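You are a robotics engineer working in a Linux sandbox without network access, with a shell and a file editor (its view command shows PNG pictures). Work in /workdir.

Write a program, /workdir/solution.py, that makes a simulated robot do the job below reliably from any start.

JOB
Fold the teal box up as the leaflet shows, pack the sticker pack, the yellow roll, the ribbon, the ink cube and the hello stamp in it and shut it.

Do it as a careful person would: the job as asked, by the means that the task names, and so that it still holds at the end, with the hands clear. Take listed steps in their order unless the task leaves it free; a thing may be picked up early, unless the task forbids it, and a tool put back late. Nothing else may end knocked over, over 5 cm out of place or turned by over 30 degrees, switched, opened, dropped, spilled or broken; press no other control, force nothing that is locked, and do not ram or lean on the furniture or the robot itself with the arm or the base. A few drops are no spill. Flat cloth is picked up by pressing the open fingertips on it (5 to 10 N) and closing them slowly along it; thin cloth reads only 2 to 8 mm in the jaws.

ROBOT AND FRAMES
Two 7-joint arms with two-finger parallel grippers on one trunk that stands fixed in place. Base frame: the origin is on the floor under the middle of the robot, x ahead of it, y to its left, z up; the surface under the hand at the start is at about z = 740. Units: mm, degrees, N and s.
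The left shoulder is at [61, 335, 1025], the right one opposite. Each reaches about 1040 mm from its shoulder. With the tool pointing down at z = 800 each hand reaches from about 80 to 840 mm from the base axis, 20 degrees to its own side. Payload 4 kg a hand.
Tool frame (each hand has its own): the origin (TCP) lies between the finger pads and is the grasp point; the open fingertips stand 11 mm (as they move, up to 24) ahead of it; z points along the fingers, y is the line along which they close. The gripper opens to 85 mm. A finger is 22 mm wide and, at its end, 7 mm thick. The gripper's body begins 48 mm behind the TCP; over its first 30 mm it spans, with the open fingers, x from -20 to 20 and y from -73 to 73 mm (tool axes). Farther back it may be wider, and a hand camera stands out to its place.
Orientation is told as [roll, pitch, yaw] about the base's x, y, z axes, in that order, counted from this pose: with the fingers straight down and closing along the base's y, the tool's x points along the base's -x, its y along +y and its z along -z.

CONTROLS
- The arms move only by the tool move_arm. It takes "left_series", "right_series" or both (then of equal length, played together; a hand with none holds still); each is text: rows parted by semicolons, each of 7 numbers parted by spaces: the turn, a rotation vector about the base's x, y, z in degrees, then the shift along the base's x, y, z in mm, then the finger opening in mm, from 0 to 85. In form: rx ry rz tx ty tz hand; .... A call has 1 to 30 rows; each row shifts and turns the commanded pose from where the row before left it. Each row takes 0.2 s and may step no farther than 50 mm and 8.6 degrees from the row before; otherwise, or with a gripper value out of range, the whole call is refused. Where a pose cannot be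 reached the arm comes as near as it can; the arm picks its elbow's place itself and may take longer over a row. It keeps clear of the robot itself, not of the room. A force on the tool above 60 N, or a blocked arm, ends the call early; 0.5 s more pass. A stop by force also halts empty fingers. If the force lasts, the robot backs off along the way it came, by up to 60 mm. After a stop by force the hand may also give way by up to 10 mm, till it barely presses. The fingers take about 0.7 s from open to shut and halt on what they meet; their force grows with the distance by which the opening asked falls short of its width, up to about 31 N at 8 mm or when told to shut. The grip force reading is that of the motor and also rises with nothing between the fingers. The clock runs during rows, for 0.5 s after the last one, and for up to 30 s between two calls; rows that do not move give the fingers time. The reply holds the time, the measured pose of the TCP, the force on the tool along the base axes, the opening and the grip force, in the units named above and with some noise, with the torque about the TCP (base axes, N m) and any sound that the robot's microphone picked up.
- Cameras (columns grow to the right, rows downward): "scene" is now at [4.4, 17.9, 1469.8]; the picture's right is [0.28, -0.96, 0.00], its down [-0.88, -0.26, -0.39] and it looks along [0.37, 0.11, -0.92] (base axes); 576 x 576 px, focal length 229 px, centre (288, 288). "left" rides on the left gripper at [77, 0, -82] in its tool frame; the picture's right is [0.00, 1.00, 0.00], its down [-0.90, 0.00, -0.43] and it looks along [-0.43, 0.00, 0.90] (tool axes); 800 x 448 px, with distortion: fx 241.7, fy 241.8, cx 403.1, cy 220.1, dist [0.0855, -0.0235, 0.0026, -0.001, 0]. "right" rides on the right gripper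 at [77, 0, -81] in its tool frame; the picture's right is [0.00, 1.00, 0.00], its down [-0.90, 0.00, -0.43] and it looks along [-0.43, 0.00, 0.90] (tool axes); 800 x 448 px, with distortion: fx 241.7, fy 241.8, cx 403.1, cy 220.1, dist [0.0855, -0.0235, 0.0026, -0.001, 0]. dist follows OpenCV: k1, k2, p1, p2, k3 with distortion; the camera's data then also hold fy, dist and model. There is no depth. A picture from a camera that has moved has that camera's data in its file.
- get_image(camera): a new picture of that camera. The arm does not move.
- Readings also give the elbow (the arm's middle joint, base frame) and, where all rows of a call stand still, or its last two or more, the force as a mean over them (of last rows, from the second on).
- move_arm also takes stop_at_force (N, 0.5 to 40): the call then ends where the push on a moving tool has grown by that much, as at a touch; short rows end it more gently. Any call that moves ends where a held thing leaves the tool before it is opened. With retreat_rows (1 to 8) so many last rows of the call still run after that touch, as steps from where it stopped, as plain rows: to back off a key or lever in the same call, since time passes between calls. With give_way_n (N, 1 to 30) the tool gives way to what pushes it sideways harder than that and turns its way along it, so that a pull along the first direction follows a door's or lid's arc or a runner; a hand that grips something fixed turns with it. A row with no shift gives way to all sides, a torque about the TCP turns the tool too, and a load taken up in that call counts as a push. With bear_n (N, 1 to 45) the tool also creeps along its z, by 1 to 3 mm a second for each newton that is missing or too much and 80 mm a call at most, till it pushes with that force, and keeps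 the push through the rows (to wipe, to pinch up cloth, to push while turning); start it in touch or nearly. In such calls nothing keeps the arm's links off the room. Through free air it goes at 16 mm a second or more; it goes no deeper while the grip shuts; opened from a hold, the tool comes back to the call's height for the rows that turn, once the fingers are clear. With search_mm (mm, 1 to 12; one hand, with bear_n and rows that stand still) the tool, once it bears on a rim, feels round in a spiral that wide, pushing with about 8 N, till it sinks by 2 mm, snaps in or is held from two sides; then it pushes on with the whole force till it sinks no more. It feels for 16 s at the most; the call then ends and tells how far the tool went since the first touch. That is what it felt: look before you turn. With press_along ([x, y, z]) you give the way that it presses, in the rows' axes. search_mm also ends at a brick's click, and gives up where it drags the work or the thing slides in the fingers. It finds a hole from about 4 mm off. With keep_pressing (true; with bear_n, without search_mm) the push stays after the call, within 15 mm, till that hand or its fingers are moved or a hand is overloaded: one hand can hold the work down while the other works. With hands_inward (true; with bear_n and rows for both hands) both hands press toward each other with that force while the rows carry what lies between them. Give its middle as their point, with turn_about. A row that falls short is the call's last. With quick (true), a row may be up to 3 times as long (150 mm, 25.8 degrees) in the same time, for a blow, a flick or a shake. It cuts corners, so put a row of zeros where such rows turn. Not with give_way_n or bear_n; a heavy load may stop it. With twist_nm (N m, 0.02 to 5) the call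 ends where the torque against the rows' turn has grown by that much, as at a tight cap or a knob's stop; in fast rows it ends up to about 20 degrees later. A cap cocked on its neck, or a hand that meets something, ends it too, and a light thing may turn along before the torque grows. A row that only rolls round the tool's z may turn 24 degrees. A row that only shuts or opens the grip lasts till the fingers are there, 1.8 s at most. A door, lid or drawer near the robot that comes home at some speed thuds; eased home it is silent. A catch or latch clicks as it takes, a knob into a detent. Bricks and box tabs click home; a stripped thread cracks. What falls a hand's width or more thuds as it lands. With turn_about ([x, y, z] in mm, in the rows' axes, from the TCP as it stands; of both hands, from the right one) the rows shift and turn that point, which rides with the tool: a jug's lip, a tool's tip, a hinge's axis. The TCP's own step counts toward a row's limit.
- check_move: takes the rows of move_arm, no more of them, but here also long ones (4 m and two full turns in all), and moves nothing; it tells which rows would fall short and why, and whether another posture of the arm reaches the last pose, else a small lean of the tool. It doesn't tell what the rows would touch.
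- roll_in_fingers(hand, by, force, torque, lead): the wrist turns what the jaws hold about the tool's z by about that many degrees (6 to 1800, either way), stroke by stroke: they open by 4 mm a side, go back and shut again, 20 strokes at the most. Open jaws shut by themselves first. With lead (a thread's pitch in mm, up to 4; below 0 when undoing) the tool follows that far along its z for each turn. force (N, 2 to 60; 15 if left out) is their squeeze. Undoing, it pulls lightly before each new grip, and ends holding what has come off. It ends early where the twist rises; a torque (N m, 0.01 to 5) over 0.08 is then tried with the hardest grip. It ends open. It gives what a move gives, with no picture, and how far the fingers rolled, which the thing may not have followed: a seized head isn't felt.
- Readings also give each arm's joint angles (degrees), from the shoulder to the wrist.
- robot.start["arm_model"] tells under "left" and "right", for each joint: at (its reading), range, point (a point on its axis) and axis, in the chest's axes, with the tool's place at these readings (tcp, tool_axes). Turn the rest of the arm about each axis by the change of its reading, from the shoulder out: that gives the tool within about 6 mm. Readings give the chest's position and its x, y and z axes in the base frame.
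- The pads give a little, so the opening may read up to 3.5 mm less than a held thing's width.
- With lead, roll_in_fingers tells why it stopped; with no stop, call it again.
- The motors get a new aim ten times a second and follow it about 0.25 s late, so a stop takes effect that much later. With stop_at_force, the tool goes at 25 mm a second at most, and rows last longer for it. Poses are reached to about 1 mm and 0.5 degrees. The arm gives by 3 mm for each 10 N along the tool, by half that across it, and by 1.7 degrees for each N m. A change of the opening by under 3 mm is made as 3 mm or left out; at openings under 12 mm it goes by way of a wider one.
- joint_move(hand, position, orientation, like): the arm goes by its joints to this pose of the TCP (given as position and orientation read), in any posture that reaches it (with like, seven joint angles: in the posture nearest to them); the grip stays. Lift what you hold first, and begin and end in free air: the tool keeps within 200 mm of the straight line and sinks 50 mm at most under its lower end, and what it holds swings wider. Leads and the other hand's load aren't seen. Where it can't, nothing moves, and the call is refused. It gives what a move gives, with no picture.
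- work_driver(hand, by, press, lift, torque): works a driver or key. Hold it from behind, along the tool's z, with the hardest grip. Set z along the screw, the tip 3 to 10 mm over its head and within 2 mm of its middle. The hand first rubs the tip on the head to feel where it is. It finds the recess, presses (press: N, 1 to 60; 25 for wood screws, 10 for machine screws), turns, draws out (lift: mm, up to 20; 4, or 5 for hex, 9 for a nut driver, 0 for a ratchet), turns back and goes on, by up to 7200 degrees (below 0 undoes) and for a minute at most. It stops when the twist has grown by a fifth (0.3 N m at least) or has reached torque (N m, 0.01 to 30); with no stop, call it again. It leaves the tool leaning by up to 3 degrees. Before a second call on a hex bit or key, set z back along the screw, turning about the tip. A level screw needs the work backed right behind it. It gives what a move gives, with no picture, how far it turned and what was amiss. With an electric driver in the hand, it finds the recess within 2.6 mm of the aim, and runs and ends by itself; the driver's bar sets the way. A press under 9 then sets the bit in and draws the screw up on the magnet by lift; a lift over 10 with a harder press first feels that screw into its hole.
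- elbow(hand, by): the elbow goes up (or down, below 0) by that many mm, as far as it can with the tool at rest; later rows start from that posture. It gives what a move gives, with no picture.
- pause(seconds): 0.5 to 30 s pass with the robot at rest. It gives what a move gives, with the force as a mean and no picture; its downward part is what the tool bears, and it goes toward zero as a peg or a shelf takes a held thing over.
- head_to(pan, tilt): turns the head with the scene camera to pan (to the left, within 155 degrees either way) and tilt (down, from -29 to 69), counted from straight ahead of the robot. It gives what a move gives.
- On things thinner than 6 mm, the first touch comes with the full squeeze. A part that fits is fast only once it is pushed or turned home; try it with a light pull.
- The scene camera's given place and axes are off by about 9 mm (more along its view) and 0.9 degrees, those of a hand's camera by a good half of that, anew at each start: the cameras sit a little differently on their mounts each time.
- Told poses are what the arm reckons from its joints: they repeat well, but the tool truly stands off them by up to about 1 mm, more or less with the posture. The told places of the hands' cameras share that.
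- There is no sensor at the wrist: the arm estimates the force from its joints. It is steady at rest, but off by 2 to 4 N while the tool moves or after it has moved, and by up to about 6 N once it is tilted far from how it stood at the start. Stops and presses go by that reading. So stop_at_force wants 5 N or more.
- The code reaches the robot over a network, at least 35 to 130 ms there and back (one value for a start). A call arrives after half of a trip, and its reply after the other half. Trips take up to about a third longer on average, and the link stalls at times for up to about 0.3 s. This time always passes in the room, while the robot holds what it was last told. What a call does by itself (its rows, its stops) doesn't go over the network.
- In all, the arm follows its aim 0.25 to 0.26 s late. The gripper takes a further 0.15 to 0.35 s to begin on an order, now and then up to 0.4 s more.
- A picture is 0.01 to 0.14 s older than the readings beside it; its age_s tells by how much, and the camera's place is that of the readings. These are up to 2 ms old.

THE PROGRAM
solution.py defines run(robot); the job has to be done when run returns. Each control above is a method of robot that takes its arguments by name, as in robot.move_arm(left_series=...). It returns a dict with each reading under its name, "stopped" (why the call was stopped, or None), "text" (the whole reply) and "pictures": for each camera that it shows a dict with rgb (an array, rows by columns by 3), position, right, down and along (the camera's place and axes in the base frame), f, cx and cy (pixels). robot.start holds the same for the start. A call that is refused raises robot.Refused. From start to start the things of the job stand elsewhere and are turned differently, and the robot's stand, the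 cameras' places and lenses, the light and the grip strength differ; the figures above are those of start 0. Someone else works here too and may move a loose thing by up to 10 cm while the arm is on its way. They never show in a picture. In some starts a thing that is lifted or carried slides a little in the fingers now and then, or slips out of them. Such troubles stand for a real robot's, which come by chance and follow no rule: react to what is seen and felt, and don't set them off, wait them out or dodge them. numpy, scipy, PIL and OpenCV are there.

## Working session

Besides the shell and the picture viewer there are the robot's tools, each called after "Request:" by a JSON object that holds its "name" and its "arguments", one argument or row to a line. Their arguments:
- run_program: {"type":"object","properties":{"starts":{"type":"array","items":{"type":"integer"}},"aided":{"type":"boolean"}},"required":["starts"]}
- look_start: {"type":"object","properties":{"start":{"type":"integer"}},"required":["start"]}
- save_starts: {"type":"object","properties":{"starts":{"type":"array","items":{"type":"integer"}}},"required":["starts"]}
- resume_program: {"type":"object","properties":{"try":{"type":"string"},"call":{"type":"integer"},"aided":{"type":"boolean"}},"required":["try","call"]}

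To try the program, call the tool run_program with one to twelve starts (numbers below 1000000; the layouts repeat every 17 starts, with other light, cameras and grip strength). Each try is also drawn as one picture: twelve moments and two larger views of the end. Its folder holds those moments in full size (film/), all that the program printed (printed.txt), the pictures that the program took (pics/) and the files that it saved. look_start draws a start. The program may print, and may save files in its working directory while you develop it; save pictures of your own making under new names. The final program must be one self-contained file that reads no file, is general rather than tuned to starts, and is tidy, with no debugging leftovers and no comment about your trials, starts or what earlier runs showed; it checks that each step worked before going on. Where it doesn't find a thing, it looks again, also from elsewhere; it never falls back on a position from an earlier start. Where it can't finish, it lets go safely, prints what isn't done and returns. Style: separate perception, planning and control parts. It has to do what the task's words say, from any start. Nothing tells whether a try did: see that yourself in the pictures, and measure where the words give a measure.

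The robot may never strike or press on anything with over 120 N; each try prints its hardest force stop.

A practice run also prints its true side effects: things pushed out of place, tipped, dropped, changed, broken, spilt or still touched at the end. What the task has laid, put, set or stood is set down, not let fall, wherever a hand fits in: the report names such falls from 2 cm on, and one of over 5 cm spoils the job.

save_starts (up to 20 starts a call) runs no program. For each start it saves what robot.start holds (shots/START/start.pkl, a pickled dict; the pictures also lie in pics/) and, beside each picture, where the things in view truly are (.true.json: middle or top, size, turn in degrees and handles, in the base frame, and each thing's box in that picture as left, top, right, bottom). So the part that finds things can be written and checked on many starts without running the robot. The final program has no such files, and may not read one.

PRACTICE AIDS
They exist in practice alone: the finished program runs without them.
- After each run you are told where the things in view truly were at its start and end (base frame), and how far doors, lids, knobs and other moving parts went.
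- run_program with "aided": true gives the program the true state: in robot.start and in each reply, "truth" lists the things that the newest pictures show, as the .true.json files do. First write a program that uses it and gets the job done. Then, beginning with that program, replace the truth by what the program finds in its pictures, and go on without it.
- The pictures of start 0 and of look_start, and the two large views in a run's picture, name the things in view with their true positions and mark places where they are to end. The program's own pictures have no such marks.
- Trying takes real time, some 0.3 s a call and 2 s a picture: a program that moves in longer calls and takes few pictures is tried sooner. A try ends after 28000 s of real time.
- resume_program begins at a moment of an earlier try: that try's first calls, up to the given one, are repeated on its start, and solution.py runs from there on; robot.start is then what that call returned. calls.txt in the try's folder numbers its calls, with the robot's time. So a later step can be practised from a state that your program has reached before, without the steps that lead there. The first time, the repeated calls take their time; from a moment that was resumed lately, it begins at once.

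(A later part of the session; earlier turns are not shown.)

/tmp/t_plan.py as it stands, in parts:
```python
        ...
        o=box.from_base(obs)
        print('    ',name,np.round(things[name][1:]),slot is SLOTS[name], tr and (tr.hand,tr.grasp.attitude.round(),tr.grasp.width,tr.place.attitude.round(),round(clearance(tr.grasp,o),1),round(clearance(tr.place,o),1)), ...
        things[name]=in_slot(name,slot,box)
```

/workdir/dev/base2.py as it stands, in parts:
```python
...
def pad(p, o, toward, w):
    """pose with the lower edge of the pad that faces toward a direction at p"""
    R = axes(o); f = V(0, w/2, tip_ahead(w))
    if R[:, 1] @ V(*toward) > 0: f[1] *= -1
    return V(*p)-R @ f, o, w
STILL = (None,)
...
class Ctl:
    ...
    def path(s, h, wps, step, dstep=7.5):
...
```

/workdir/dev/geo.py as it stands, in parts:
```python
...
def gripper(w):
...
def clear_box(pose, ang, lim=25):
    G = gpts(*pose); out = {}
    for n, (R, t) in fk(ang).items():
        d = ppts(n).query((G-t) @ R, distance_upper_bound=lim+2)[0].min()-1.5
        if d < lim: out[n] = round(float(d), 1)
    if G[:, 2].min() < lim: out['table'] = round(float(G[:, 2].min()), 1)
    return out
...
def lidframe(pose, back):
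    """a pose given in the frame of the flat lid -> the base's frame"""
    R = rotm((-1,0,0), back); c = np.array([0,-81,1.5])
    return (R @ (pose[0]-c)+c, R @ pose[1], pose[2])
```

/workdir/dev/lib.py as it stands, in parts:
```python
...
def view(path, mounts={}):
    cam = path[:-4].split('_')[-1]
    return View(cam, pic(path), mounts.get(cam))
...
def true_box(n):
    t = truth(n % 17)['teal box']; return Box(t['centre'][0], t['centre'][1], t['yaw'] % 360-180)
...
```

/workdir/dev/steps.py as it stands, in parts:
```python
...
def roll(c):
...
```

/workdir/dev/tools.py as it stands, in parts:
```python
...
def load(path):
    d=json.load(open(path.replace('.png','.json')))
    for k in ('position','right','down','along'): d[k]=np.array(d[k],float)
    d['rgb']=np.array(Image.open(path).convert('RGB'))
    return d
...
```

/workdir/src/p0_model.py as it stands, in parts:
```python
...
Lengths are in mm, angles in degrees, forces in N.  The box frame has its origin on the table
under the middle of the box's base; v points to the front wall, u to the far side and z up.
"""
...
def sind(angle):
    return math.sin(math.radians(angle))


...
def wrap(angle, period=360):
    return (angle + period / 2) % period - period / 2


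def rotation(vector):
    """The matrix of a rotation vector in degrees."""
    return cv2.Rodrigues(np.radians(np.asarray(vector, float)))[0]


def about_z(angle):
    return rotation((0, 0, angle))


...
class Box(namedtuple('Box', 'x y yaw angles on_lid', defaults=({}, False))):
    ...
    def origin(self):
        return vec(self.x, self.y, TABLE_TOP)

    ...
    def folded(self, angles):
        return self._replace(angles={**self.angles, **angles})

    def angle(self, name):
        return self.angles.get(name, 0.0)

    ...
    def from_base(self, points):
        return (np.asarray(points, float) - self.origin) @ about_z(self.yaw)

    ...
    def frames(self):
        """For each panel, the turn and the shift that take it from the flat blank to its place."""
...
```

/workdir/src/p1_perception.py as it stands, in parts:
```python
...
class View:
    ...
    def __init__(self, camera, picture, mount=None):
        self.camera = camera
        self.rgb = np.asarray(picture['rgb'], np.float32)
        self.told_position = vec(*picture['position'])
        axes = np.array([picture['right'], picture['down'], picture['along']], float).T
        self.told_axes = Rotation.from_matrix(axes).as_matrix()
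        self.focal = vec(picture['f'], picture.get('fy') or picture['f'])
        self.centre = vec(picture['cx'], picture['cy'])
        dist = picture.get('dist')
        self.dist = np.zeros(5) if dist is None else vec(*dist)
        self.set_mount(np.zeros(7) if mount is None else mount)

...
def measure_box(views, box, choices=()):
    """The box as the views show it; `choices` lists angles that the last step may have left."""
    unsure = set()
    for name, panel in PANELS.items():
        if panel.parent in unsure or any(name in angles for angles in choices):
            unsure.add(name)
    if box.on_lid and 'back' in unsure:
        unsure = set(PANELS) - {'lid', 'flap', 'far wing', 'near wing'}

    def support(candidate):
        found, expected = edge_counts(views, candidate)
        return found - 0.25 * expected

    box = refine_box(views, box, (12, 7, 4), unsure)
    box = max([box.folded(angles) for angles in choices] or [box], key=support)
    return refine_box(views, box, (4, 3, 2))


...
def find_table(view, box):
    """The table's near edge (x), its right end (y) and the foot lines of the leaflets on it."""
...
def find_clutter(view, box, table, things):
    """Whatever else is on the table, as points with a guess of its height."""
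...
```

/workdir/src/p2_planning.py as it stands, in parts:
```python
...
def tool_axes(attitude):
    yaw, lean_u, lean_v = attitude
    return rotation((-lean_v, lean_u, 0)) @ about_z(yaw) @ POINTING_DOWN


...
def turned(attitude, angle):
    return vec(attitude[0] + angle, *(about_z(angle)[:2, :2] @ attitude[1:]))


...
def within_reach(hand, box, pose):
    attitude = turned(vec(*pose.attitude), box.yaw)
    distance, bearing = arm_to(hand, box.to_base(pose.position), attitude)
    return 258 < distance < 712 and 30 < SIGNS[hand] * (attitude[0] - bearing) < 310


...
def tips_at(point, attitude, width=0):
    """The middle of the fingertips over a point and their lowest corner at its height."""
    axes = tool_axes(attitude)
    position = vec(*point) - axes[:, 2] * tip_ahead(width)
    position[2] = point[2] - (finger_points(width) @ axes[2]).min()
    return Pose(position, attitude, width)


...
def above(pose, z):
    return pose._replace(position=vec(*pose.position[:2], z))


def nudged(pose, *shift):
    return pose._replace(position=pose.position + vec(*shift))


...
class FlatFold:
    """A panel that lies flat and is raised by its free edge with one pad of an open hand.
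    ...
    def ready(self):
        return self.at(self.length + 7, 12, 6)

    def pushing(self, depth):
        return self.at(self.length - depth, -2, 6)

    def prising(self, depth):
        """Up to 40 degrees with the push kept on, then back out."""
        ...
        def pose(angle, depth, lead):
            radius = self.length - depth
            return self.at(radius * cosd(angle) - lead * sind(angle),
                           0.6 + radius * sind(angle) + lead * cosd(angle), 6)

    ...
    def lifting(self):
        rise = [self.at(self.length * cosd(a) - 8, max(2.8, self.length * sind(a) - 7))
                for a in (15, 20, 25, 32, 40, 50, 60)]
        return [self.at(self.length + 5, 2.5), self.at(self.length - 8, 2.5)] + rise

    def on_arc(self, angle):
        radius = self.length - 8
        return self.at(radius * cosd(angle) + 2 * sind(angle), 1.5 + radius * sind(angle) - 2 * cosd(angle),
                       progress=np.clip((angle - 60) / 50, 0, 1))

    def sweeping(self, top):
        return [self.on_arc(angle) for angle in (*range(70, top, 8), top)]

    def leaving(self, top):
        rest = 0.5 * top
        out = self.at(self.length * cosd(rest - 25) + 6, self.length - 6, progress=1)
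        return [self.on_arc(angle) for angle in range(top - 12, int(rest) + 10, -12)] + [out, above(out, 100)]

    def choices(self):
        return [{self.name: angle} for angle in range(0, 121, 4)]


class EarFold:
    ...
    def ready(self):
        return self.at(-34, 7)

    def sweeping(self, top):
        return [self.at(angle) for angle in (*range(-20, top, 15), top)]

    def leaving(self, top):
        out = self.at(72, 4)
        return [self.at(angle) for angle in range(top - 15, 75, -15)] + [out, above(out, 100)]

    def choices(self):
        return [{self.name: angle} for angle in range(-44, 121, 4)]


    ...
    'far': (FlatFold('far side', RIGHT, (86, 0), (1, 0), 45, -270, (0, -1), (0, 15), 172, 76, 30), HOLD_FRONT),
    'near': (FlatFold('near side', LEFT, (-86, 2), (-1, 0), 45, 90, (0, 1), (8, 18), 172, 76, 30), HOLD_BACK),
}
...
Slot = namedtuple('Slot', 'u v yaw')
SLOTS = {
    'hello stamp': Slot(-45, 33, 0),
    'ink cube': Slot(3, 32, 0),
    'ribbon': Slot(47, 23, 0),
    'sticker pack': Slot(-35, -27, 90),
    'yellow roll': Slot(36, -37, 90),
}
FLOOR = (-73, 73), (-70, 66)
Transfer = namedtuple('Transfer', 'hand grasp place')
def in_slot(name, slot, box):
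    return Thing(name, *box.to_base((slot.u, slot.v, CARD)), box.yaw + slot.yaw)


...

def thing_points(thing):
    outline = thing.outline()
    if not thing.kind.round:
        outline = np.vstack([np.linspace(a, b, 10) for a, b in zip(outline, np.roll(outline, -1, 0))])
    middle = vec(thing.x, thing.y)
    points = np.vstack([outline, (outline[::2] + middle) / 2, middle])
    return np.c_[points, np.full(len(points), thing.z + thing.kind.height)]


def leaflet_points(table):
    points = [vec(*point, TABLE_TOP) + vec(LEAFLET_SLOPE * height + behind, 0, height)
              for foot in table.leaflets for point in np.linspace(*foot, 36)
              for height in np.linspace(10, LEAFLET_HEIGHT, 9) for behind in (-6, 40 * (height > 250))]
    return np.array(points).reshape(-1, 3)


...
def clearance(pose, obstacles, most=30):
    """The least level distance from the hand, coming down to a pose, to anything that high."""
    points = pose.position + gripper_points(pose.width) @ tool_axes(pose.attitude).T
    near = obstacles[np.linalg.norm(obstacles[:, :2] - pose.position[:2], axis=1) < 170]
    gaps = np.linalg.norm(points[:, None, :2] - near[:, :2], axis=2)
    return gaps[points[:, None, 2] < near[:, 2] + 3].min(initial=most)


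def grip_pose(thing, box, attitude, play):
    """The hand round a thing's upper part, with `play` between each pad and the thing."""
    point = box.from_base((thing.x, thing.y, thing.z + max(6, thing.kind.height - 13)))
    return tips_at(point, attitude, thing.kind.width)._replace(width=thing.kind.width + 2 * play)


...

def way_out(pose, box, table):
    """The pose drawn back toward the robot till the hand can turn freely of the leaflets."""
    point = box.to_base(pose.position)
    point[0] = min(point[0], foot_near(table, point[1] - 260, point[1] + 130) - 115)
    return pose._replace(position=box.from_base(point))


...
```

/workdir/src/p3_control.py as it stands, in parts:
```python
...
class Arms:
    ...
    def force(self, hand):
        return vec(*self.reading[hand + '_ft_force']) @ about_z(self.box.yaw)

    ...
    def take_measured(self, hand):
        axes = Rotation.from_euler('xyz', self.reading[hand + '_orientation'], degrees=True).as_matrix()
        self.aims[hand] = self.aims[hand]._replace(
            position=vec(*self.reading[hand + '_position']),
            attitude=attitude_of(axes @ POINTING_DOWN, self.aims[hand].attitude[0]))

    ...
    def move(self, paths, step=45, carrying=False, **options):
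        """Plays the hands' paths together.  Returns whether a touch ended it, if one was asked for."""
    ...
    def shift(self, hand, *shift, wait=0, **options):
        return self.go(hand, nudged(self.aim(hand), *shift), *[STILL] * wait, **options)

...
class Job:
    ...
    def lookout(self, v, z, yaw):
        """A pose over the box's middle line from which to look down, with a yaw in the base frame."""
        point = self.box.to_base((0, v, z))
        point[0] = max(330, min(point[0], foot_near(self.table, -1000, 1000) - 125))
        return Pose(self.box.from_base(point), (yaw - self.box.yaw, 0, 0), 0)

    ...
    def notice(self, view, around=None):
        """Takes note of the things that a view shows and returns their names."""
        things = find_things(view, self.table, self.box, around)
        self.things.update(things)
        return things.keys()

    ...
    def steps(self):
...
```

```bash
cd /workdir; python3 - <<'EOF'
p='src/p2_planning.py'; s=open(p).read()
a=s.index("SLOTS = {"); b=s.index("FLOOR =")
s=s[:a]+'''SLOTS = {
    'sticker pack': Slot(-30.5, 25, 0),
    'yellow roll': Slot(43.5, 33, 135),
    'ribbon': Slot(47, -33.5, 0),
    'ink cube': Slot(-51, -38.5, 0),
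    'hello stamp': Slot(-4, -40, 0),
}
'''+s[b:]
a=s.index("def thing_points"); b=s.index("def leaflet_points")
s=s[:a]+'''def thing_points(thing):
    """Points on a thing's top, close along its outline."""
    outline, middle = thing.outline(), vec(thing.x, thing.y)
    outline = np.vstack([np.linspace(a, b, math.ceil(math.dist(a, b) / 3), endpoint=False)
                         for a, b in zip(outline, np.roll(outline, -1, 0))])
    points = np.vstack([outline] + [middle + share * (outline[::3] - middle) for share in (0.75, 0.5, 0.2)])
    return np.c_[points, np.full(len(points), thing.z + thing.kind.height)]


'''+s[b:]
a=s.index("def grip_pose"); b=s.index("def way_out")
s=s[:a]+'''def grip_pose(thing, box, yaw, lean, play):
    """The hand round a thing's upper part, leaning about its closing line, with `play` at each pad."""
    point = box.from_base((thing.x, thing.y, thing.z + max(8, thing.kind.height - 12) - 11 * sind(abs(lean))))
    return tips_at(point, turned(vec(0, lean, 0), yaw), thing.kind.width)._replace(width=thing.kind.width + 2 * play)


def plan_transfer(thing, slot, box, obstacles):
    """The hand and the poses with which a thing is best taken and set in its slot, or None."""
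    obstacles = box.from_base(obstacles)
    target, kind = in_slot(thing.name, slot, box), thing.kind
    period = 15 if kind.round else 90 if kind.length == kind.width else 180
    options = []
    for hand, lean, end in itertools.product(HANDS, (0, 10, -10, 20, -20), slot.yaw + np.arange(-360, 361, 180)):
        place = grip_pose(target, box, end, lean, 3.5)
        room = clearance(place, obstacles, 4.5) if within_reach(hand, box, above(place, 90)) else 0
        if room < 2.5:
            continue
        for yaw, play in itertools.product(wrap(thing.yaw - box.yaw, period) + np.arange(-360, 361, period), (11, 5)):
            cost = abs(yaw - end) / 90 + abs(lean) / 4 + 6 * (hand == RIGHT) - play / 2 - 3 * room
            options.append((cost, Transfer(hand, grip_pose(thing, box, yaw, lean, play), place)))
    best, found = np.inf, None
    for cost, transfer in sorted(options, key=lambda option: option[0]):
        if cost - 18 > best:
            break
        if all(within_reach(transfer.hand, box, pose) for pose in (transfer.grasp, above(transfer.grasp, 130))):
            room = clearance(transfer.grasp, obstacles, 18)
            if room > 2.5 and cost - room < best:
                best, found = cost - room, transfer
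    return found


'''+s[b:]
open(p,'w').write(s)
EOF
sed -i "s/round(clearance(tr.grasp,o),1),round(clearance(tr.place,o),1))/int(clearance(tr.grasp,o)),float(round(clearance(tr.place,o),1)))/; s/tr.grasp.attitude.round()/tr.grasp.attitude.round().tolist()/; s/tr.place.attitude.round()/tr.place.attitude.round().tolist()/" /tmp/t_plan.py; python3 /tmp/t_plan.py | tr -d ',[]()' | sed 's/\.0//g; s/ 740\.//; s/True//; s/  */ /g'
```

```text
0 409. -109. -15. far work 422. -240. 422. -240. near 249 5 clutter 380
 sticker pack 498. 141. -57. 'left' 123 0 0 72 180 0 0 30 6 0.3s
 yellow roll 488. 255. 0. 'left' 135 0 0 69 135 0 0 30 4.9 0.6s
 ribbon 317. 111. 0. 'left' 180 -10 0 64 180 -10 0 30 5 0.6s
 ink cube 374. 178. -9. 'left' 171 0 0 55 180 0 0 30 5 0.4s
 hello stamp 323. 348. 9. 'left' 189 10 2 52 0 -10 0 30 8 0.4s
1 402. -199. -10. far work 425. -240. 425. -240. near 269 5 clutter 428
 sticker pack 611. 129. -86. 'left' 94 0 0 72 180 0 0 9 6 0.4s
 yellow roll 309. 119. 0. 'right' -45 0 0 69 -45 0 0 30 4.9 0.3s
 ribbon 503. 60. 0. 'left' 180 -20 0 64 180 -20 0 30 5 0.4s
 ink cube 677. 99. -81. 'left' 279 0 0 55 180 0 0 2 5 0.6s
 hello stamp 420. 198. -3. 'left' 177 -10 1 52 180 -10 0 30 8 0.5s
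2 365. -180. -4. far work 425. -240. 425. -240. near 266 5 clutter 398
 sticker pack 636. 117. 28. 'left' 28 0 0 72 0 0 0 30 6 0.3s
 yellow roll 417. 127. 0. 'left' 150 0 0 69 135 0 0 20 4.9 0.4s
 ribbon 526. 225. 0. 'left' 180 -20 0 64 180 -20 0 26 5 0.3s
 ink cube 436. 47. -46. 'left' 44 0 0 55 0 0 0 30 5 0.3s
 hello stamp 341. 86. 2. 'left' 182 -10 -0 52 180 -10 0 30 8 0.3s
3 471. -214. 15. far work 443. -240. 443. -240. near 291 5 clutter 380
 sticker pack 480. 34. 12. 'left' 12 0 0 72 0 0 0 30 6 0.3s
 yellow roll 485. 211. 0. 'left' 135 0 0 69 135 0 0 30 4.9 0.5s
 ribbon 428. 128. 0. 'left' 180 -20 0 64 180 -20 0 30 5 0.4s
 ink cube 347. 134. 87. 'left' -3 0 0 55 0 0 0 30 5 0.4s
 hello stamp 595. 136. 28. 'left' 208 -9 -5 52 180 -10 0 30 8 0.4s
4 334. -246. -6. far work 374. -240. 374. -240. near 199 5 clutter 381
 sticker pack 459. 133. -28. 'left' 152 0 0 72 180 0 0 30 6 0.3s
 yellow roll 428. -15. 0. 'left' 135 0 0 69 135 0 0 30 4.9 0.4s
 ribbon 299. 207. 0. 'left' 225 -7 -7 64 180 -10 0 27 5 0.5s
 ink cube 495. 244. 58. 'left' 148 0 0 55 180 0 0 27 5 0.4s
 hello stamp 370. 135. -2. 'left' -2 0 0 52 0 0 0 30 8 0.4s
5 388. -228. -8. far work 404. -240. 404. -240. near 196 5 clutter 387
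 sticker pack 368. 87. 76. 'left' 76 0 0 72 0 0 0 17 6 0.3s
 yellow roll 357. 183. 0. 'left' 135 0 0 69 135 0 0 30 4.9 0.4s
 ribbon 476. 47. 0. 'left' 180 -10 0 64 180 -10 0 30 5 0.4s
 ink cube 282. 71. -21. 'left' 159 0 0 55 180 0 0 30 5 0.3s
 hello stamp 496. 225. 81. 'left' 81 0 0 52 0 0 0 30 8 0.3s
6 420. -298. -11. far work 441. -288. 441. -240. near 289 5 clutter 439
 sticker pack 578. -10. -62. 'left' 118 0 0 72 180 0 0 30 6 0.3s
 yellow roll 426. 33. 0. 'left' 135 0 0 69 135 0 0 30 4.9 0.5s
 ribbon 482. -66. 0. 'left' 180 -20 0 64 180 -20 0 30 5 0.5s
 ink cube 674. 59. -69. 'left' 21 -9 -4 43 0 -10 0 12 5 0.6s
 hello stamp 497. 127. -21. 'left' 159 9 -4 40 0 -10 0 16 8 0.5s
7 487. -228. 10. near work 451. -240. 451. -240. near 299 5 clutter 386
 sticker pack 532. 85. 69. 'left' 69 0 0 72 0 0 0 29 6 0.3s
 yellow roll 454. 48. 0. 'left' 135 0 0 69 135 0 0 30 4.9 0.4s
 ribbon 380. 228. 0. 'left' 210 -17 -10 64 180 -20 0 30 5 0.4s
 ink cube 571. -19. -44. 'left' 136 0 0 55 180 0 0 30 5 0.4s
 hello stamp 612. 180. -82. 'left' 98 -1 10 52 180 -10 0 27 8 0.3s
8 396. -181. -26. far work 425. -240. 425. -240. near 249 5 clutter 385
 sticker pack 339. 142. -20. 'left' 160 0 0 72 180 0 0 30 6 0.3s
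 yellow roll 637. 61. 0. 'left' 75 3 10 69 135 -7 7 24 4 1s
 ribbon 534. 88. 0. 'left' 180 -20 0 64 180 -20 0 30 5 0.4s
 ink cube 299. 11. -82. 'left' 8 0 0 55 0 0 0 30 5 0.3s
 hello stamp 399. 54. -45. 'left' 135 -7 7 52 180 -10 0 30 8 0.4s
9 376. -192. 4. far work 405. -240. 405. -240. near 214 5 clutter 405
 sticker pack 494. 88. 4. 'left' 4 0 0 72 0 0 0 30 6 0.3s
 yellow roll 324. 193. 0. 'left' 135 0 0 69 135 0 0 30 4.9 0.5s
 ribbon 452. 213. 0. 'left' 180 -10 0 64 180 -10 0 18 5 0.5s
 ink cube 376. 85. -38. 'left' 142 0 0 55 180 0 0 20 5 0.4s
 hello stamp 315. 83. 76. 'left' 256 -2 -10 52 180 -10 0 30 8 0.3s
10 504. -100. -33. near work 443. -240. 443. -240. near 291 5 clutter 290
 sticker pack 367. 92. 81. 'left' 81 0 0 72 0 0 0 30 6 0.3s
 yellow roll 609. 189. 0. 'left' 135 0 0 69 135 0 0 19 4.9 0.6s
 ribbon 504. 180. 0. 'left' 180 -20 0 64 180 -20 0 30 5 0.5s
 ink cube 578. 307. -38. 'left' 142 0 0 55 180 0 0 24 5 0.5s
 hello stamp 433. 258. -81. 'left' 99 -2 10 52 180 -10 0 30 8 0.5s
11 414. -60. 1. near work 405. -240. 405. -240. near 196 5 clutter 310
 sticker pack 429. 321. -15. 'left' 165 0 0 72 180 0 0 23 6 0.4s
 yellow roll 375. 228. 0. 'left' 135 0 0 69 135 0 0 30 4.9 0.6s
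 ribbon 528. 259. 0. 'left' 180 -10 0 64 180 -10 0 21 5 0.6s
 ink cube 315. 321. -63. 'left' 27 0 0 55 0 0 0 30 5 0.4s
 hello stamp 252. 134. 14. 'left' 194 -10 -2 52 180 -10 0 30 8 0.3s
12 407. -196. -24. far work 425. -240. 425. -240. near 251 5 clutter 399
 sticker pack 481. 39. -33. 'left' 147 0 0 72 180 0 0 30 6 0.3s
 yellow roll 329. 234. 0. 'left' 135 0 0 69 135 0 0 30 4.9 0.4s
 ribbon 503. 249. 0. 'left' 180 -20 0 64 180 -20 0 29 5 0.4s
 ink cube 303. 1. -75. 'left' 15 0 0 55 0 0 0 30 5 0.5s
 hello stamp 355. 85. 58. 'left' 238 -5 -9 52 180 -10 0 30 8 0.5s
13 374. -216. 7. far work 405. -240. 405. -240. near 236 5 clutter 443
 sticker pack 398. 214. 60. 'left' 60 0 0 72 0 0 0 22 6 0.4s
 yellow roll 458. -25. 0. 'left' 135 0 0 69 135 0 0 18 4.9 0.5s
 ribbon 311. 247. 0. 'left' 240 -5 -9 64 180 -10 0 30 5 0.6s
 ink cube 464. 51. -21. 'left' 159 0 0 55 180 0 0 30 5 0.4s
 hello stamp 292. 75. 76. 'left' 76 -2 -10 52 0 -10 0 30 8 0.4s
14 493. -213. -1. near work 461. -240. 461. -240. near 309 5 clutter 454
 sticker pack 451. 87. 44. 'left' 44 0 0 72 0 0 0 30 6 0.3s
 yellow roll 567. 103. 0. 'left' 135 0 0 69 135 0 0 30 4.9 0.6s
 ribbon 358. 70. 0. 'left' 180 -20 0 64 180 -20 0 30 5 0.5s
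 ink cube 424. 187. -56. 'left' 214 -8 -6 55 180 -10 0 30 5 0.5s
 hello stamp 516. 188. 16. 'left' 196 -10 -3 52 180 -10 0 30 8 0.4s
15 437. -235. 16. far work 431. -240. 431. -240. near 279 5 clutter 362
 sticker pack 615. -17. -16. 'right' -16 0 0 72 -180 0 0 29 6 0.4s
 yellow roll 540. 172. 0. 'left' 135 0 0 69 135 0 0 30 4.9 0.7s
 ribbon 450. 43. 0. 'left' 180 -20 0 64 180 -20 0 30 5 0.6s
 ink cube 336. 63. -38. 'left' 142 0 0 55 180 0 0 30 5 0.5s
 hello stamp 423. 226. -69. 'left' 111 -4 9 52 180 -10 0 8 8 0.7s
16 475. -252. -9. near work 425. -240. 425. -240. near 249 5 clutter 366
 sticker pack 490. 104. 78. 'left' 78 0 0 72 0 0 0 30 6 0.4s
 yellow roll 650. -7. 0. 'left' 180 0 0 69 135 0 0 18 4.9 0.8s
 ribbon 567. 30. 0. 'left' 180 -20 0 64 180 -20 0 30 5 0.5s
 ink cube 335. 104. -51. 'left' 39 0 0 55 0 0 0 30 5 0.5s
 hello stamp 369. 3. 14. 'left' 194 -10 -2 52 180 -10 0 30 8 0.4s
```

```bash
cd /workdir; cat > dev/mock.py <<'EOF'
"""Runs the control code against a kinematic stand-in and reports reach and clearances."""
import sys; sys.path.insert(0,'/workdir/dev')
exec(open('/workdir/dev/lib.py').read())
import geo
from scipy.spatial import cKDTree
class Mock:
    class Refused(Exception): pass
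    def __init__(s, n):
        s.start = pickle.load(open('/workdir/shots/%d/start.pkl' % n, 'rb')); s.log = []; s.t = 0; s.calls = 0
        s.P = {h: [vec(*s.start[h+'_position']), POINTING_DOWN.copy(), 85] for h in HANDS}
    def move_arm(s, left_series, right_series, **o):
        rows = {h: [list(map(float, r.split())) for r in x.split(';')] for h, x in ((LEFT, left_series), (RIGHT, right_series))}
        assert len(rows[LEFT]) == len(rows[RIGHT]) <= 30
        for k in range(len(rows[LEFT])):
            for h in HANDS:
                r = vec(*rows[h][k]); assert np.linalg.norm(r[:3]) <= 8.6 and np.linalg.norm(r[3:6]) <= 50, r
                s.P[h] = [s.P[h][0]+r[3:6], rotation(r[:3]) @ s.P[h][1], r[6]]
            s.log.append((s.step, sys._getframe(2).f_code.co_name+':%d' % sys._getframe(2).f_lineno if sys._getframe(2).f_code.co_name not in ('go',) else sys._getframe(3).f_code.co_name+':%d' % sys._getframe(3).f_lineno, s.job.box, dict(s.P), dict(s.job.things)))
        s.t += 0.2*len(rows[LEFT])+0.6; s.calls += 1
        out = dict(s.start, stopped=None, text='')
        for h in HANDS:
            p, R, w = s.P[h]
            out[h+'_position'] = p; out[h+'_orientation'] = Rotation.from_matrix(R @ POINTING_DOWN).as_euler('xyz', degrees=True)
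            out[h+'_width'] = w + (9 if s.grip else 0); out[h+'_ft_force'] = (0, 0, 0)
        return out
def simulate(n):
    m = Mock(n); m.grip = False; job = Job(m); m.job = job; m.step = ''
    v = view('/workdir/shots/%d/pics/000_scene.png' % n); b = true_box(n)
    def survey():
        job.box = b; job.table = find_table(v, b)
        for left_yaw, right_yaw, z in ((250, -90, 140), (180, -180, 100), (90, -265, 160)):
            job.arms.move({LEFT: [job.lookout(150, z, left_yaw), STILL], RIGHT: [job.lookout(-170, z, right_yaw), STILL]})
        job.notice(v); job.clutter = find_clutter(v, b, job.table, job.things.values()); job.notice = lambda view, around=None: list(SLOTS)
    job.survey = survey; job.view = lambda c: None
    def measure(cameras=HANDS, choices=()):
        m.pics = getattr(m, 'pics', 0)+len(cameras)
        if choices:
            names = list(choices[0])
            if names == ['back']: a = {'back': 40}
            elif 'lid' in names: a = {}
            elif 'rim' in names: a = FRONT_CURLED if job.box.angle('front') < 5 else FRONT_LOCKED
            else: a = {names[0]: 100 if 'wing' in names[0] else 56 if names[0] == 'flap' else 86}
            job.box = job.box.folded(a)
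        return [None]*len(cameras)
    job.measure = measure
    def press(hand, force): job.arms.shift(hand, 0, 0, -3, wait=6)
    job.arms.press = press
    def wrapgrip(f):
        def g(*a):
            m.grip = True; f(*a); m.grip = False
        return g
    job.slide_box = wrapgrip(job.slide_box); job.pick = wrapgrip(job.pick)
    place = job.place
    def place2(tr):
        place(tr); name = m.step[12:]; job.things[name] = in_slot(name, SLOTS[name], job.box)
    job.place = place2
    for name, step in job.steps():
        m.step = name; step()
    return m, job
NAMES = {'far side':'far','near side':'near','far front ear':'farF','far back ear':'farB','near front ear':'nearF','near back ear':'nearB','rim':'top','far wing':'farW','near wing':'nearW'}
def cloud(P): return geo.gripper(P[2])[::3] @ P[1].T+P[0]
def report(n, boxcheck=False):
    m, job = simulate(n); worst = {}
    leaf = cKDTree(np.array([vec(*p, TABLE_TOP)+vec(LEAFLET_SLOPE*h, 0, h) for f in job.table.leaflets for p in np.linspace(*f, 100) for h in np.linspace(0, 265, 60)]))
    cl = cKDTree(np.vstack([job.clutter, job.clutter-(0,0,30)]))
    def note(key, val, lim):
        if val < lim and val < worst.get(key, 1e9): worst[key] = val
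    last = None
    for step, where, box, P, things in m.log:
        if last and all(np.allclose(P[h][0], last[h][0]) and np.allclose(P[h][1], last[h][1]) for h in HANDS): continue
        last = P
        C = {h: cloud(P[h]) for h in HANDS}
        if np.linalg.norm(P[LEFT][0]-P[RIGHT][0]) < 330: note((step, where, 'hands'), cKDTree(C[LEFT]).query(C[RIGHT], distance_upper_bound=40)[0].min(), 20)
        for h in HANDS:
            note((step, where, h, 'leaflet'), leaf.query(C[h], distance_upper_bound=30)[0].min(), 12)
            note((step, where, h, 'clutter'), cl.query(C[h], distance_upper_bound=30)[0].min(), 12)
            pts = [thing_points(t) for t in things.values() if t.name != step[12:]]
            note((step, where, h, 'things'), cKDTree(np.vstack(pts)).query(C[h], distance_upper_bound=30)[0].min(), 3.5 if step[:4] == 'pack' else 10)
            d = np.linalg.norm(P[h][0]-310*P[h][1][:, 2]-SHOULDERS[h])
            note((step, where, h, 'far'), 734-d, 15); note((step, where, h, 'close'), d-245, 10)
            if boxcheck:
                K = about_z(box.yaw); pose = (box.from_base(P[h][0]), K.T @ P[h][1], P[h][2])
                if box.on_lid: pose = geo.lidframe(pose, box.angle('back'))
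                if pose[0][2] < 260:
                    for k, val in geo.clear_box(pose, {NAMES.get(k, k): a for k, a in box.angles.items()}, 8).items():
                        if k != 'table': note((step, where, h, k), val, 8)
    print(n, 'time %.0f calls %d pics %d' % (m.t, m.calls, m.pics))
    groups = {}
    for k, val in worst.items(): groups.setdefault(k[:2], []).append(' '.join(k[2:])+' %.0f' % val)
    for k, val in groups.items(): print('   ', *k, '|', ', '.join(val))
if __name__ == '__main__':
    for n in sys.argv[1:]: report(int(n.rstrip('b')), n[-1] == 'b')
EOF
cat src/p*.py > /tmp/all.py; python3 -m pyflakes /tmp/all.py 2>&1 | head; time python3 dev/mock.py 14b
```

```text
python3.13: No module named pyflakesTraceback (most recent call last):
  File "/workdir/dev/mock.py", line 92, in <module>
    for n in sys.argv[1:]: report(int(n.rstrip('b')), n[-1] == 'b')
                           ~~~~~~^^^^^^^^^^^^^^^^^^^^^^^^^^^^^^^^^^
  File "/workdir/dev/mock.py", line 78, in report
    note((step, where, h, 'things'), cKDTree(np.vstack(pts)).query(C[h], distance_upper_bound=30)[0].min(), 3.5 if step[:4] == 'pack' else 10)
                                             ~~~~~~~~~^^^^^
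    return _nx.concatenate(arrs, 0, dtype=dtype, casting=casting)
           ~~~~~~~~~~~~~~~^^^^^^^^^^^^^^^^^^^^^^^^^^^^^^^^^^^^^^^
ValueError: need at least one array to concatenate

real	0m9.433s
user	0m8.804s
sys	0m0.831s
```

```bash
cd /workdir; sed -i 's/pts = \[thing_points(t) for t in things.values() if t.name != step\[12:\]\]/pts = [np.zeros((1,3))]+[thing_points(t) for t in things.values() if t.name != step[12:]]/' dev/mock.py; time python3 dev/mock.py 14b
```

```text
Still running in the background as job /tmp/bash_jobs.1000/3f4c326126ca (pid 5022).
```

```bash
cd /workdir; kill -- -$(cat /tmp/bash_jobs.1000/3f4c326126ca/pid); python3 - <<'EOF'
p='dev/mock.py'; s=open(p).read()
a=s.index("                K = about_z(box.yaw)"); b=s.index("    print(n, 'time")
s=s[:a]+'''                G = C[h][C[h][:, 2] < TABLE_TOP+260]
                if len(G) and np.linalg.norm(P[h][0][:2]-box.origin[:2]) < 420:
                    for (name, panel), R, t in zip(PANELS.items(), *box.frames()):
                        q = (G-t) @ R; q = q[np.abs(q[:, 2]-1.5) < 10]
                        if not len(q) or 'tab' in name: continue
                        c = np.array(panel.outline, float); e = np.roll(c, -1, 0)-c; e /= np.linalg.norm(e, axis=1)[:, None]
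                        o = q[:, None, :2]-c; out = np.maximum(0, (e[:, 1]*o[..., 0]-e[:, 0]*o[..., 1]).max(1))
                        note((step, where, h, name), np.hypot(out, q[:, 2]-1.5).min()-1.5, 6)
'''+s[b:]
s=s.replace("def cloud(P): return geo.gripper(P[2])[::3] @ P[1].T+P[0]","""_cl = {}
def cloud(P):
    w = round(P[2])
    if w not in _cl:
        G = geo.gripper(w); _cl[w] = G[np.unique(np.round(G/np.where(G[:, 2:] > -20, 3, 7)), axis=0, return_index=True)[1]]
    return _cl[w] @ P[1].T+P[0]""")
s=s.replace("cKDTree(C[LEFT]).query","cKDTree(C[LEFT], balanced_tree=False, compact_nodes=False).query")
open(p,'w').write(s)
EOF
time OMP_NUM_THREADS=1 timeout 500 python3 dev/mock.py 14b
```

```text
14 time 504 calls 232 pics 59
    the sides settle:98 | right base 2, left base 2
    the sides shift:94 | right base 2, left base 2
    the sides crack:289 | right base 2, left base 2
    the sides crack:292 | right base 2, left base 2, left near side -1, right far side -1
    the sides crack:293 | left base 2, left near side -1, right base 2, hands 11, right far side -1
    the sides crack:297 | hands 4, left base 2, left near side -1, right base 2, right far side -1
    the sides crack:299 | hands 1, left base 2, left near side -1, right base 2, right far side -1
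    the sides crack:300 | hands 3, right base 2, left near side 5, left base 2, right far side 2
    the sides act:310 | right base 2, left near side -1, left base 2, right far side -1, hands 3
    the sides act:311 | right base 2, left base 2, hands 2
    the sides act:312 | right base 2, hands 13, left base 2
    the sides act:336 | right base 2
    the sides act:337 | right base 2
    the sides let_go:204 | left near side -1
    the sides travel:212 | left near side -1, hands 14
    the sides travel:213 | left near side -1
    the sides act:347 | left near side -1
    the ears travel:212 | left base 2, right base 2
    the ears travel:213 | left base 2, right base 2
    the ears settle:98 | left base 2, right base 2
    the ears act:326 | left base 2, right far back ear -1, right near back ear -1, left far front ear -1, right base 2, left near front ear -1
    the ears act:327 | left base 2, right base 2
    the ears shift:94 | right base 2
    the front wall travel:212 | right base 2
    the front wall travel:213 | right base 2
    the front wall crack:289 | right base 2
    the front wall settle:98 | right base 2
    the front wall crack:292 | right base 2, left front 2, left inner -1, left rim 4
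    the front wall crack:293 | left front 2, left inner -1, right base 2
    the front wall crack:297 | left front 2, left inner -1, right base 2
    the front wall crack:299 | left front 4, left inner -1, right base 2
    the front wall crack:300 | right base 2, left inner 4
    the front wall act:373 | right base 2, left inner -1
    the front wall act:374 | right base 2, hands 16
    the front wall act:375 | right base 2
    the front wall act:386 | right base 2, left inner -1, left rim 5
    the front wall act:388 | left inner -1, right base 2, left front -1, left base 4
    the front wall act:390 | left base 5, left front -1, left inner -1, right base 2
    the front wall act:393 | left front 4, left rim 6, left inner -0, right base 2
    the front wall act:397 | right base 2
    the front wall act:398 | right base 2
    the back wall settle:98 | right back 2
    the back wall shift:94 | right back 2
    the back wall act:417 | left front -1, right back 2, left rim -1, left inner -1
    the back wall act:418 | right back 2
    the back wall act:419 | right back 2
    the wings and the flap fold_lid:427 | left far 6
    the wings and the flap travel:213 | left far 15, left lid 2
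    the wings and the flap settle:98 | left lid 2
    the wings and the flap shift:94 | left lid 2
    the wings and the flap crack:289 | left lid 2
    the wings and the flap crack:292 | left lid 2, right lid 2, right near wing -1, right far wing -1, right flap -1
    the wings and the flap crack:293 | left lid 2, right lid 2, right near wing -1, right far wing -1, right flap -1
    the wings and the flap crack:297 | left lid 2, right lid 2, right near wing -1, right far wing -1, right flap -1
    the wings and the flap crack:299 | left lid 2, right lid 4, right near wing -1, right far wing -1, right flap -1, hands 17
    the wings and the flap crack:300 | left lid 2, right near wing 3, right far wing 1, right flap 2
    the wings and the flap act:310 | left lid 2, right near wing -1, right far wing -1, right flap -1
    the wings and the flap act:311 | left lid 2
    the wings and the flap act:312 | left lid 2
    the wings and the flap travel:212 | left lid 2
    setting the tray down travel:212 | left far 1
    setting the tray down travel:213 | left far -11
    setting the tray down settle:98 | left far -8
    setting the tray down act:438 | left far 3, left front -1, left rim -1, left inner -1, left base -1
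    packing the sticker pack place:526 | left base 5
    packing the sticker pack unload:534 | left rim 6, left inner 6
    packing the yellow roll place:526 | left rim 4, left inner 4
    packing the yellow roll unload:534 | left inner 6
    packing the yellow roll reach_over:222 | left far 9
    packing the ribbon place:526 | left base 1
    packing the ink cube place:526 | left base 4, left near back ear 5
    packing the hello stamp place:526 | left base 4
    packing the hello stamp reach_over:222 | left far 9
    shutting the box act:573 | left front -1, left rim -1, left inner -1
    shutting the box settle:98 | left front -1, left rim -1, left inner -1
    shutting the box act:575 | left front -1, left rim -1, left inner -1, right lid -1, right flap -1, right far wing -1
    shutting the box act:576 | left front 2, left rim 1, left inner 1, right lid -1, right flap -1, right far wing -1
    shutting the box act:577 | right lid -1, right flap 1, right far wing -1
    shutting the box act:582 | hands 19, left front 4, left rim 3, left inner 3
    shutting the box shift:94 | left front 5, left rim 4, left inner 4
real	0m56.947s
user	0m55.109s
sys	0m0.949s
```

```bash
cd /workdir; cat > /tmp/t_near.py <<'EOF'
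import sys; sys.argv=['x']
exec(open('/workdir/dev/mock.py').read().split("if __name__")[0])
def P(pose): return (pose.position, tool_axes(pose.attitude), pose.width)
def worst(fold, hold, pushed=14):
    H=cKDTree(cloud(P(nudged(hold,0,0,-2))), balanced_tree=False, compact_nodes=False)
    poses=[above(fold.ready(),105), fold.pushing(12), fold.prising(12)[0][-3], fold.lifting()[-1], *fold.sweeping(fold.sweep)[::3], fold.on_arc(fold.sweep), fold.leaving(fold.sweep)[-1]]
    d=[H.query(cloud(P(p)), distance_upper_bound=60)[0].min() for p in poses]
    return np.round(np.minimum(d,60))
print('far', worst(SIDES['far'][0], SIDES['far'][1].pose))
print('near', worst(SIDES['near'][0], SIDES['near'][1].pose))
for v0, leans in ((2,(8,18)),(2,(15,20)),(10,(12,20))):
  f=FlatFold('near side', LEFT, (-86, v0), (-1, 0), 45, 90, (0, 1), leans, 172, 76, 30)
  for u,v,att in ((0,-45,(-180,0,-30)),(15,-45,(-180,0,-30)),(0,-45,(-180,8,-30)),(0,-45,(-180,0,-38)),(0,-45,(-150,8,-30)),(0,-45,(-135,10,-30)),(0,-45,(-90,15,-30)),(10,-45,(-150,10,-33))):
    print(v0,leans,u,v,att, worst(f, tips_at((u,v,4),att)))
EOF
OMP_NUM_THREADS=1 python3 /tmp/t_near.py
```

```text
far [24. 15.  4.  2.  2. 24. 29. 16. 12. 13. 37.]
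near [55. 21. 14. 20. 31. 51. 52. 40. 27. 23. 60.]
2 (8, 18) 0 -45 (-180, 0, -30) [55. 21. 14. 20. 31. 51. 52. 40. 27. 23. 60.]
2 (8, 18) 15 -45 (-180, 0, -30) [60. 36. 27. 33. 40. 56. 60. 46. 32. 29. 60.]
2 (8, 18) 0 -45 (-180, 8, -30) [60. 37. 30. 36. 42. 55. 60. 45. 31. 27. 60.]
2 (8, 18) 0 -45 (-180, 0, -38) [60. 24. 30. 37. 49. 60. 58. 46. 34. 31. 60.]
2 (8, 18) 0 -45 (-150, 8, -30) [60. 41. 37. 37. 45. 56. 56. 44. 30. 26. 60.]
2 (8, 18) 0 -45 (-135, 10, -30) [60. 40. 37. 38. 46. 58. 56. 42. 28. 25. 60.]
2 (8, 18) 0 -45 (-90, 15, -30) [58. 45. 34. 35. 37. 39. 48. 40. 32. 31. 60.]
2 (8, 18) 10 -45 (-150, 10, -33) [60. 54. 48. 48. 56. 60. 60. 51. 38. 36. 60.]
2 (15, 20) 0 -45 (-180, 0, -30) [60. 26. 29. 36. 45. 58. 56. 44. 31. 27. 60.]
2 (15, 20) 15 -45 (-180, 0, -30) [60. 39. 38. 44. 51. 60. 60. 50. 36. 32. 60.]
2 (15, 20) 0 -45 (-180, 8, -30) [60. 40. 39. 45. 51. 60. 60. 49. 34. 31. 60.]
2 (15, 20) 0 -45 (-180, 0, -38) [60. 37. 47. 52. 58. 60. 60. 51. 39. 37. 60.]
2 (15, 20) 0 -45 (-150, 8, -30) [60. 47. 45. 45. 52. 60. 60. 48. 34. 31. 60.]
2 (15, 20) 0 -45 (-135, 10, -30) [60. 42. 45. 46. 53. 60. 60. 46. 32. 29. 60.]
2 (15, 20) 0 -45 (-90, 15, -30) [59. 48. 37. 39. 41. 43. 50. 41. 33. 32. 60.]
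2 (15, 20) 10 -45 (-150, 10, -33) [60. 60. 56. 57. 60. 60. 60. 56. 43. 40. 60.]
10 (12, 20) 0 -45 (-180, 0, -30) [60. 25. 29. 35. 46. 60. 59. 47. 34. 31. 60.]
10 (12, 20) 15 -45 (-180, 0, -30) [60. 39. 37. 44. 53. 60. 60. 53. 39. 36. 60.]
10 (12, 20) 0 -45 (-180, 8, -30) [60. 39. 38. 46. 54. 60. 60. 51. 38. 35. 60.]
10 (12, 20) 0 -45 (-180, 0, -38) [60. 35. 46. 54. 60. 60. 60. 56. 45. 43. 60.]
10 (12, 20) 0 -45 (-150, 8, -30) [60. 47. 44. 49. 57. 60. 60. 51. 39. 36. 60.]
10 (12, 20) 0 -45 (-135, 10, -30) [60. 41. 43. 50. 58. 60. 60. 49. 37. 34. 60.]
10 (12, 20) 0 -45 (-90, 15, -30) [59. 47. 36. 40. 44. 49. 54. 41. 33. 32. 60.]
10 (12, 20) 10 -45 (-150, 10, -33) [60. 60. 56. 60. 60. 60. 60. 60. 48. 46. 60.]
```

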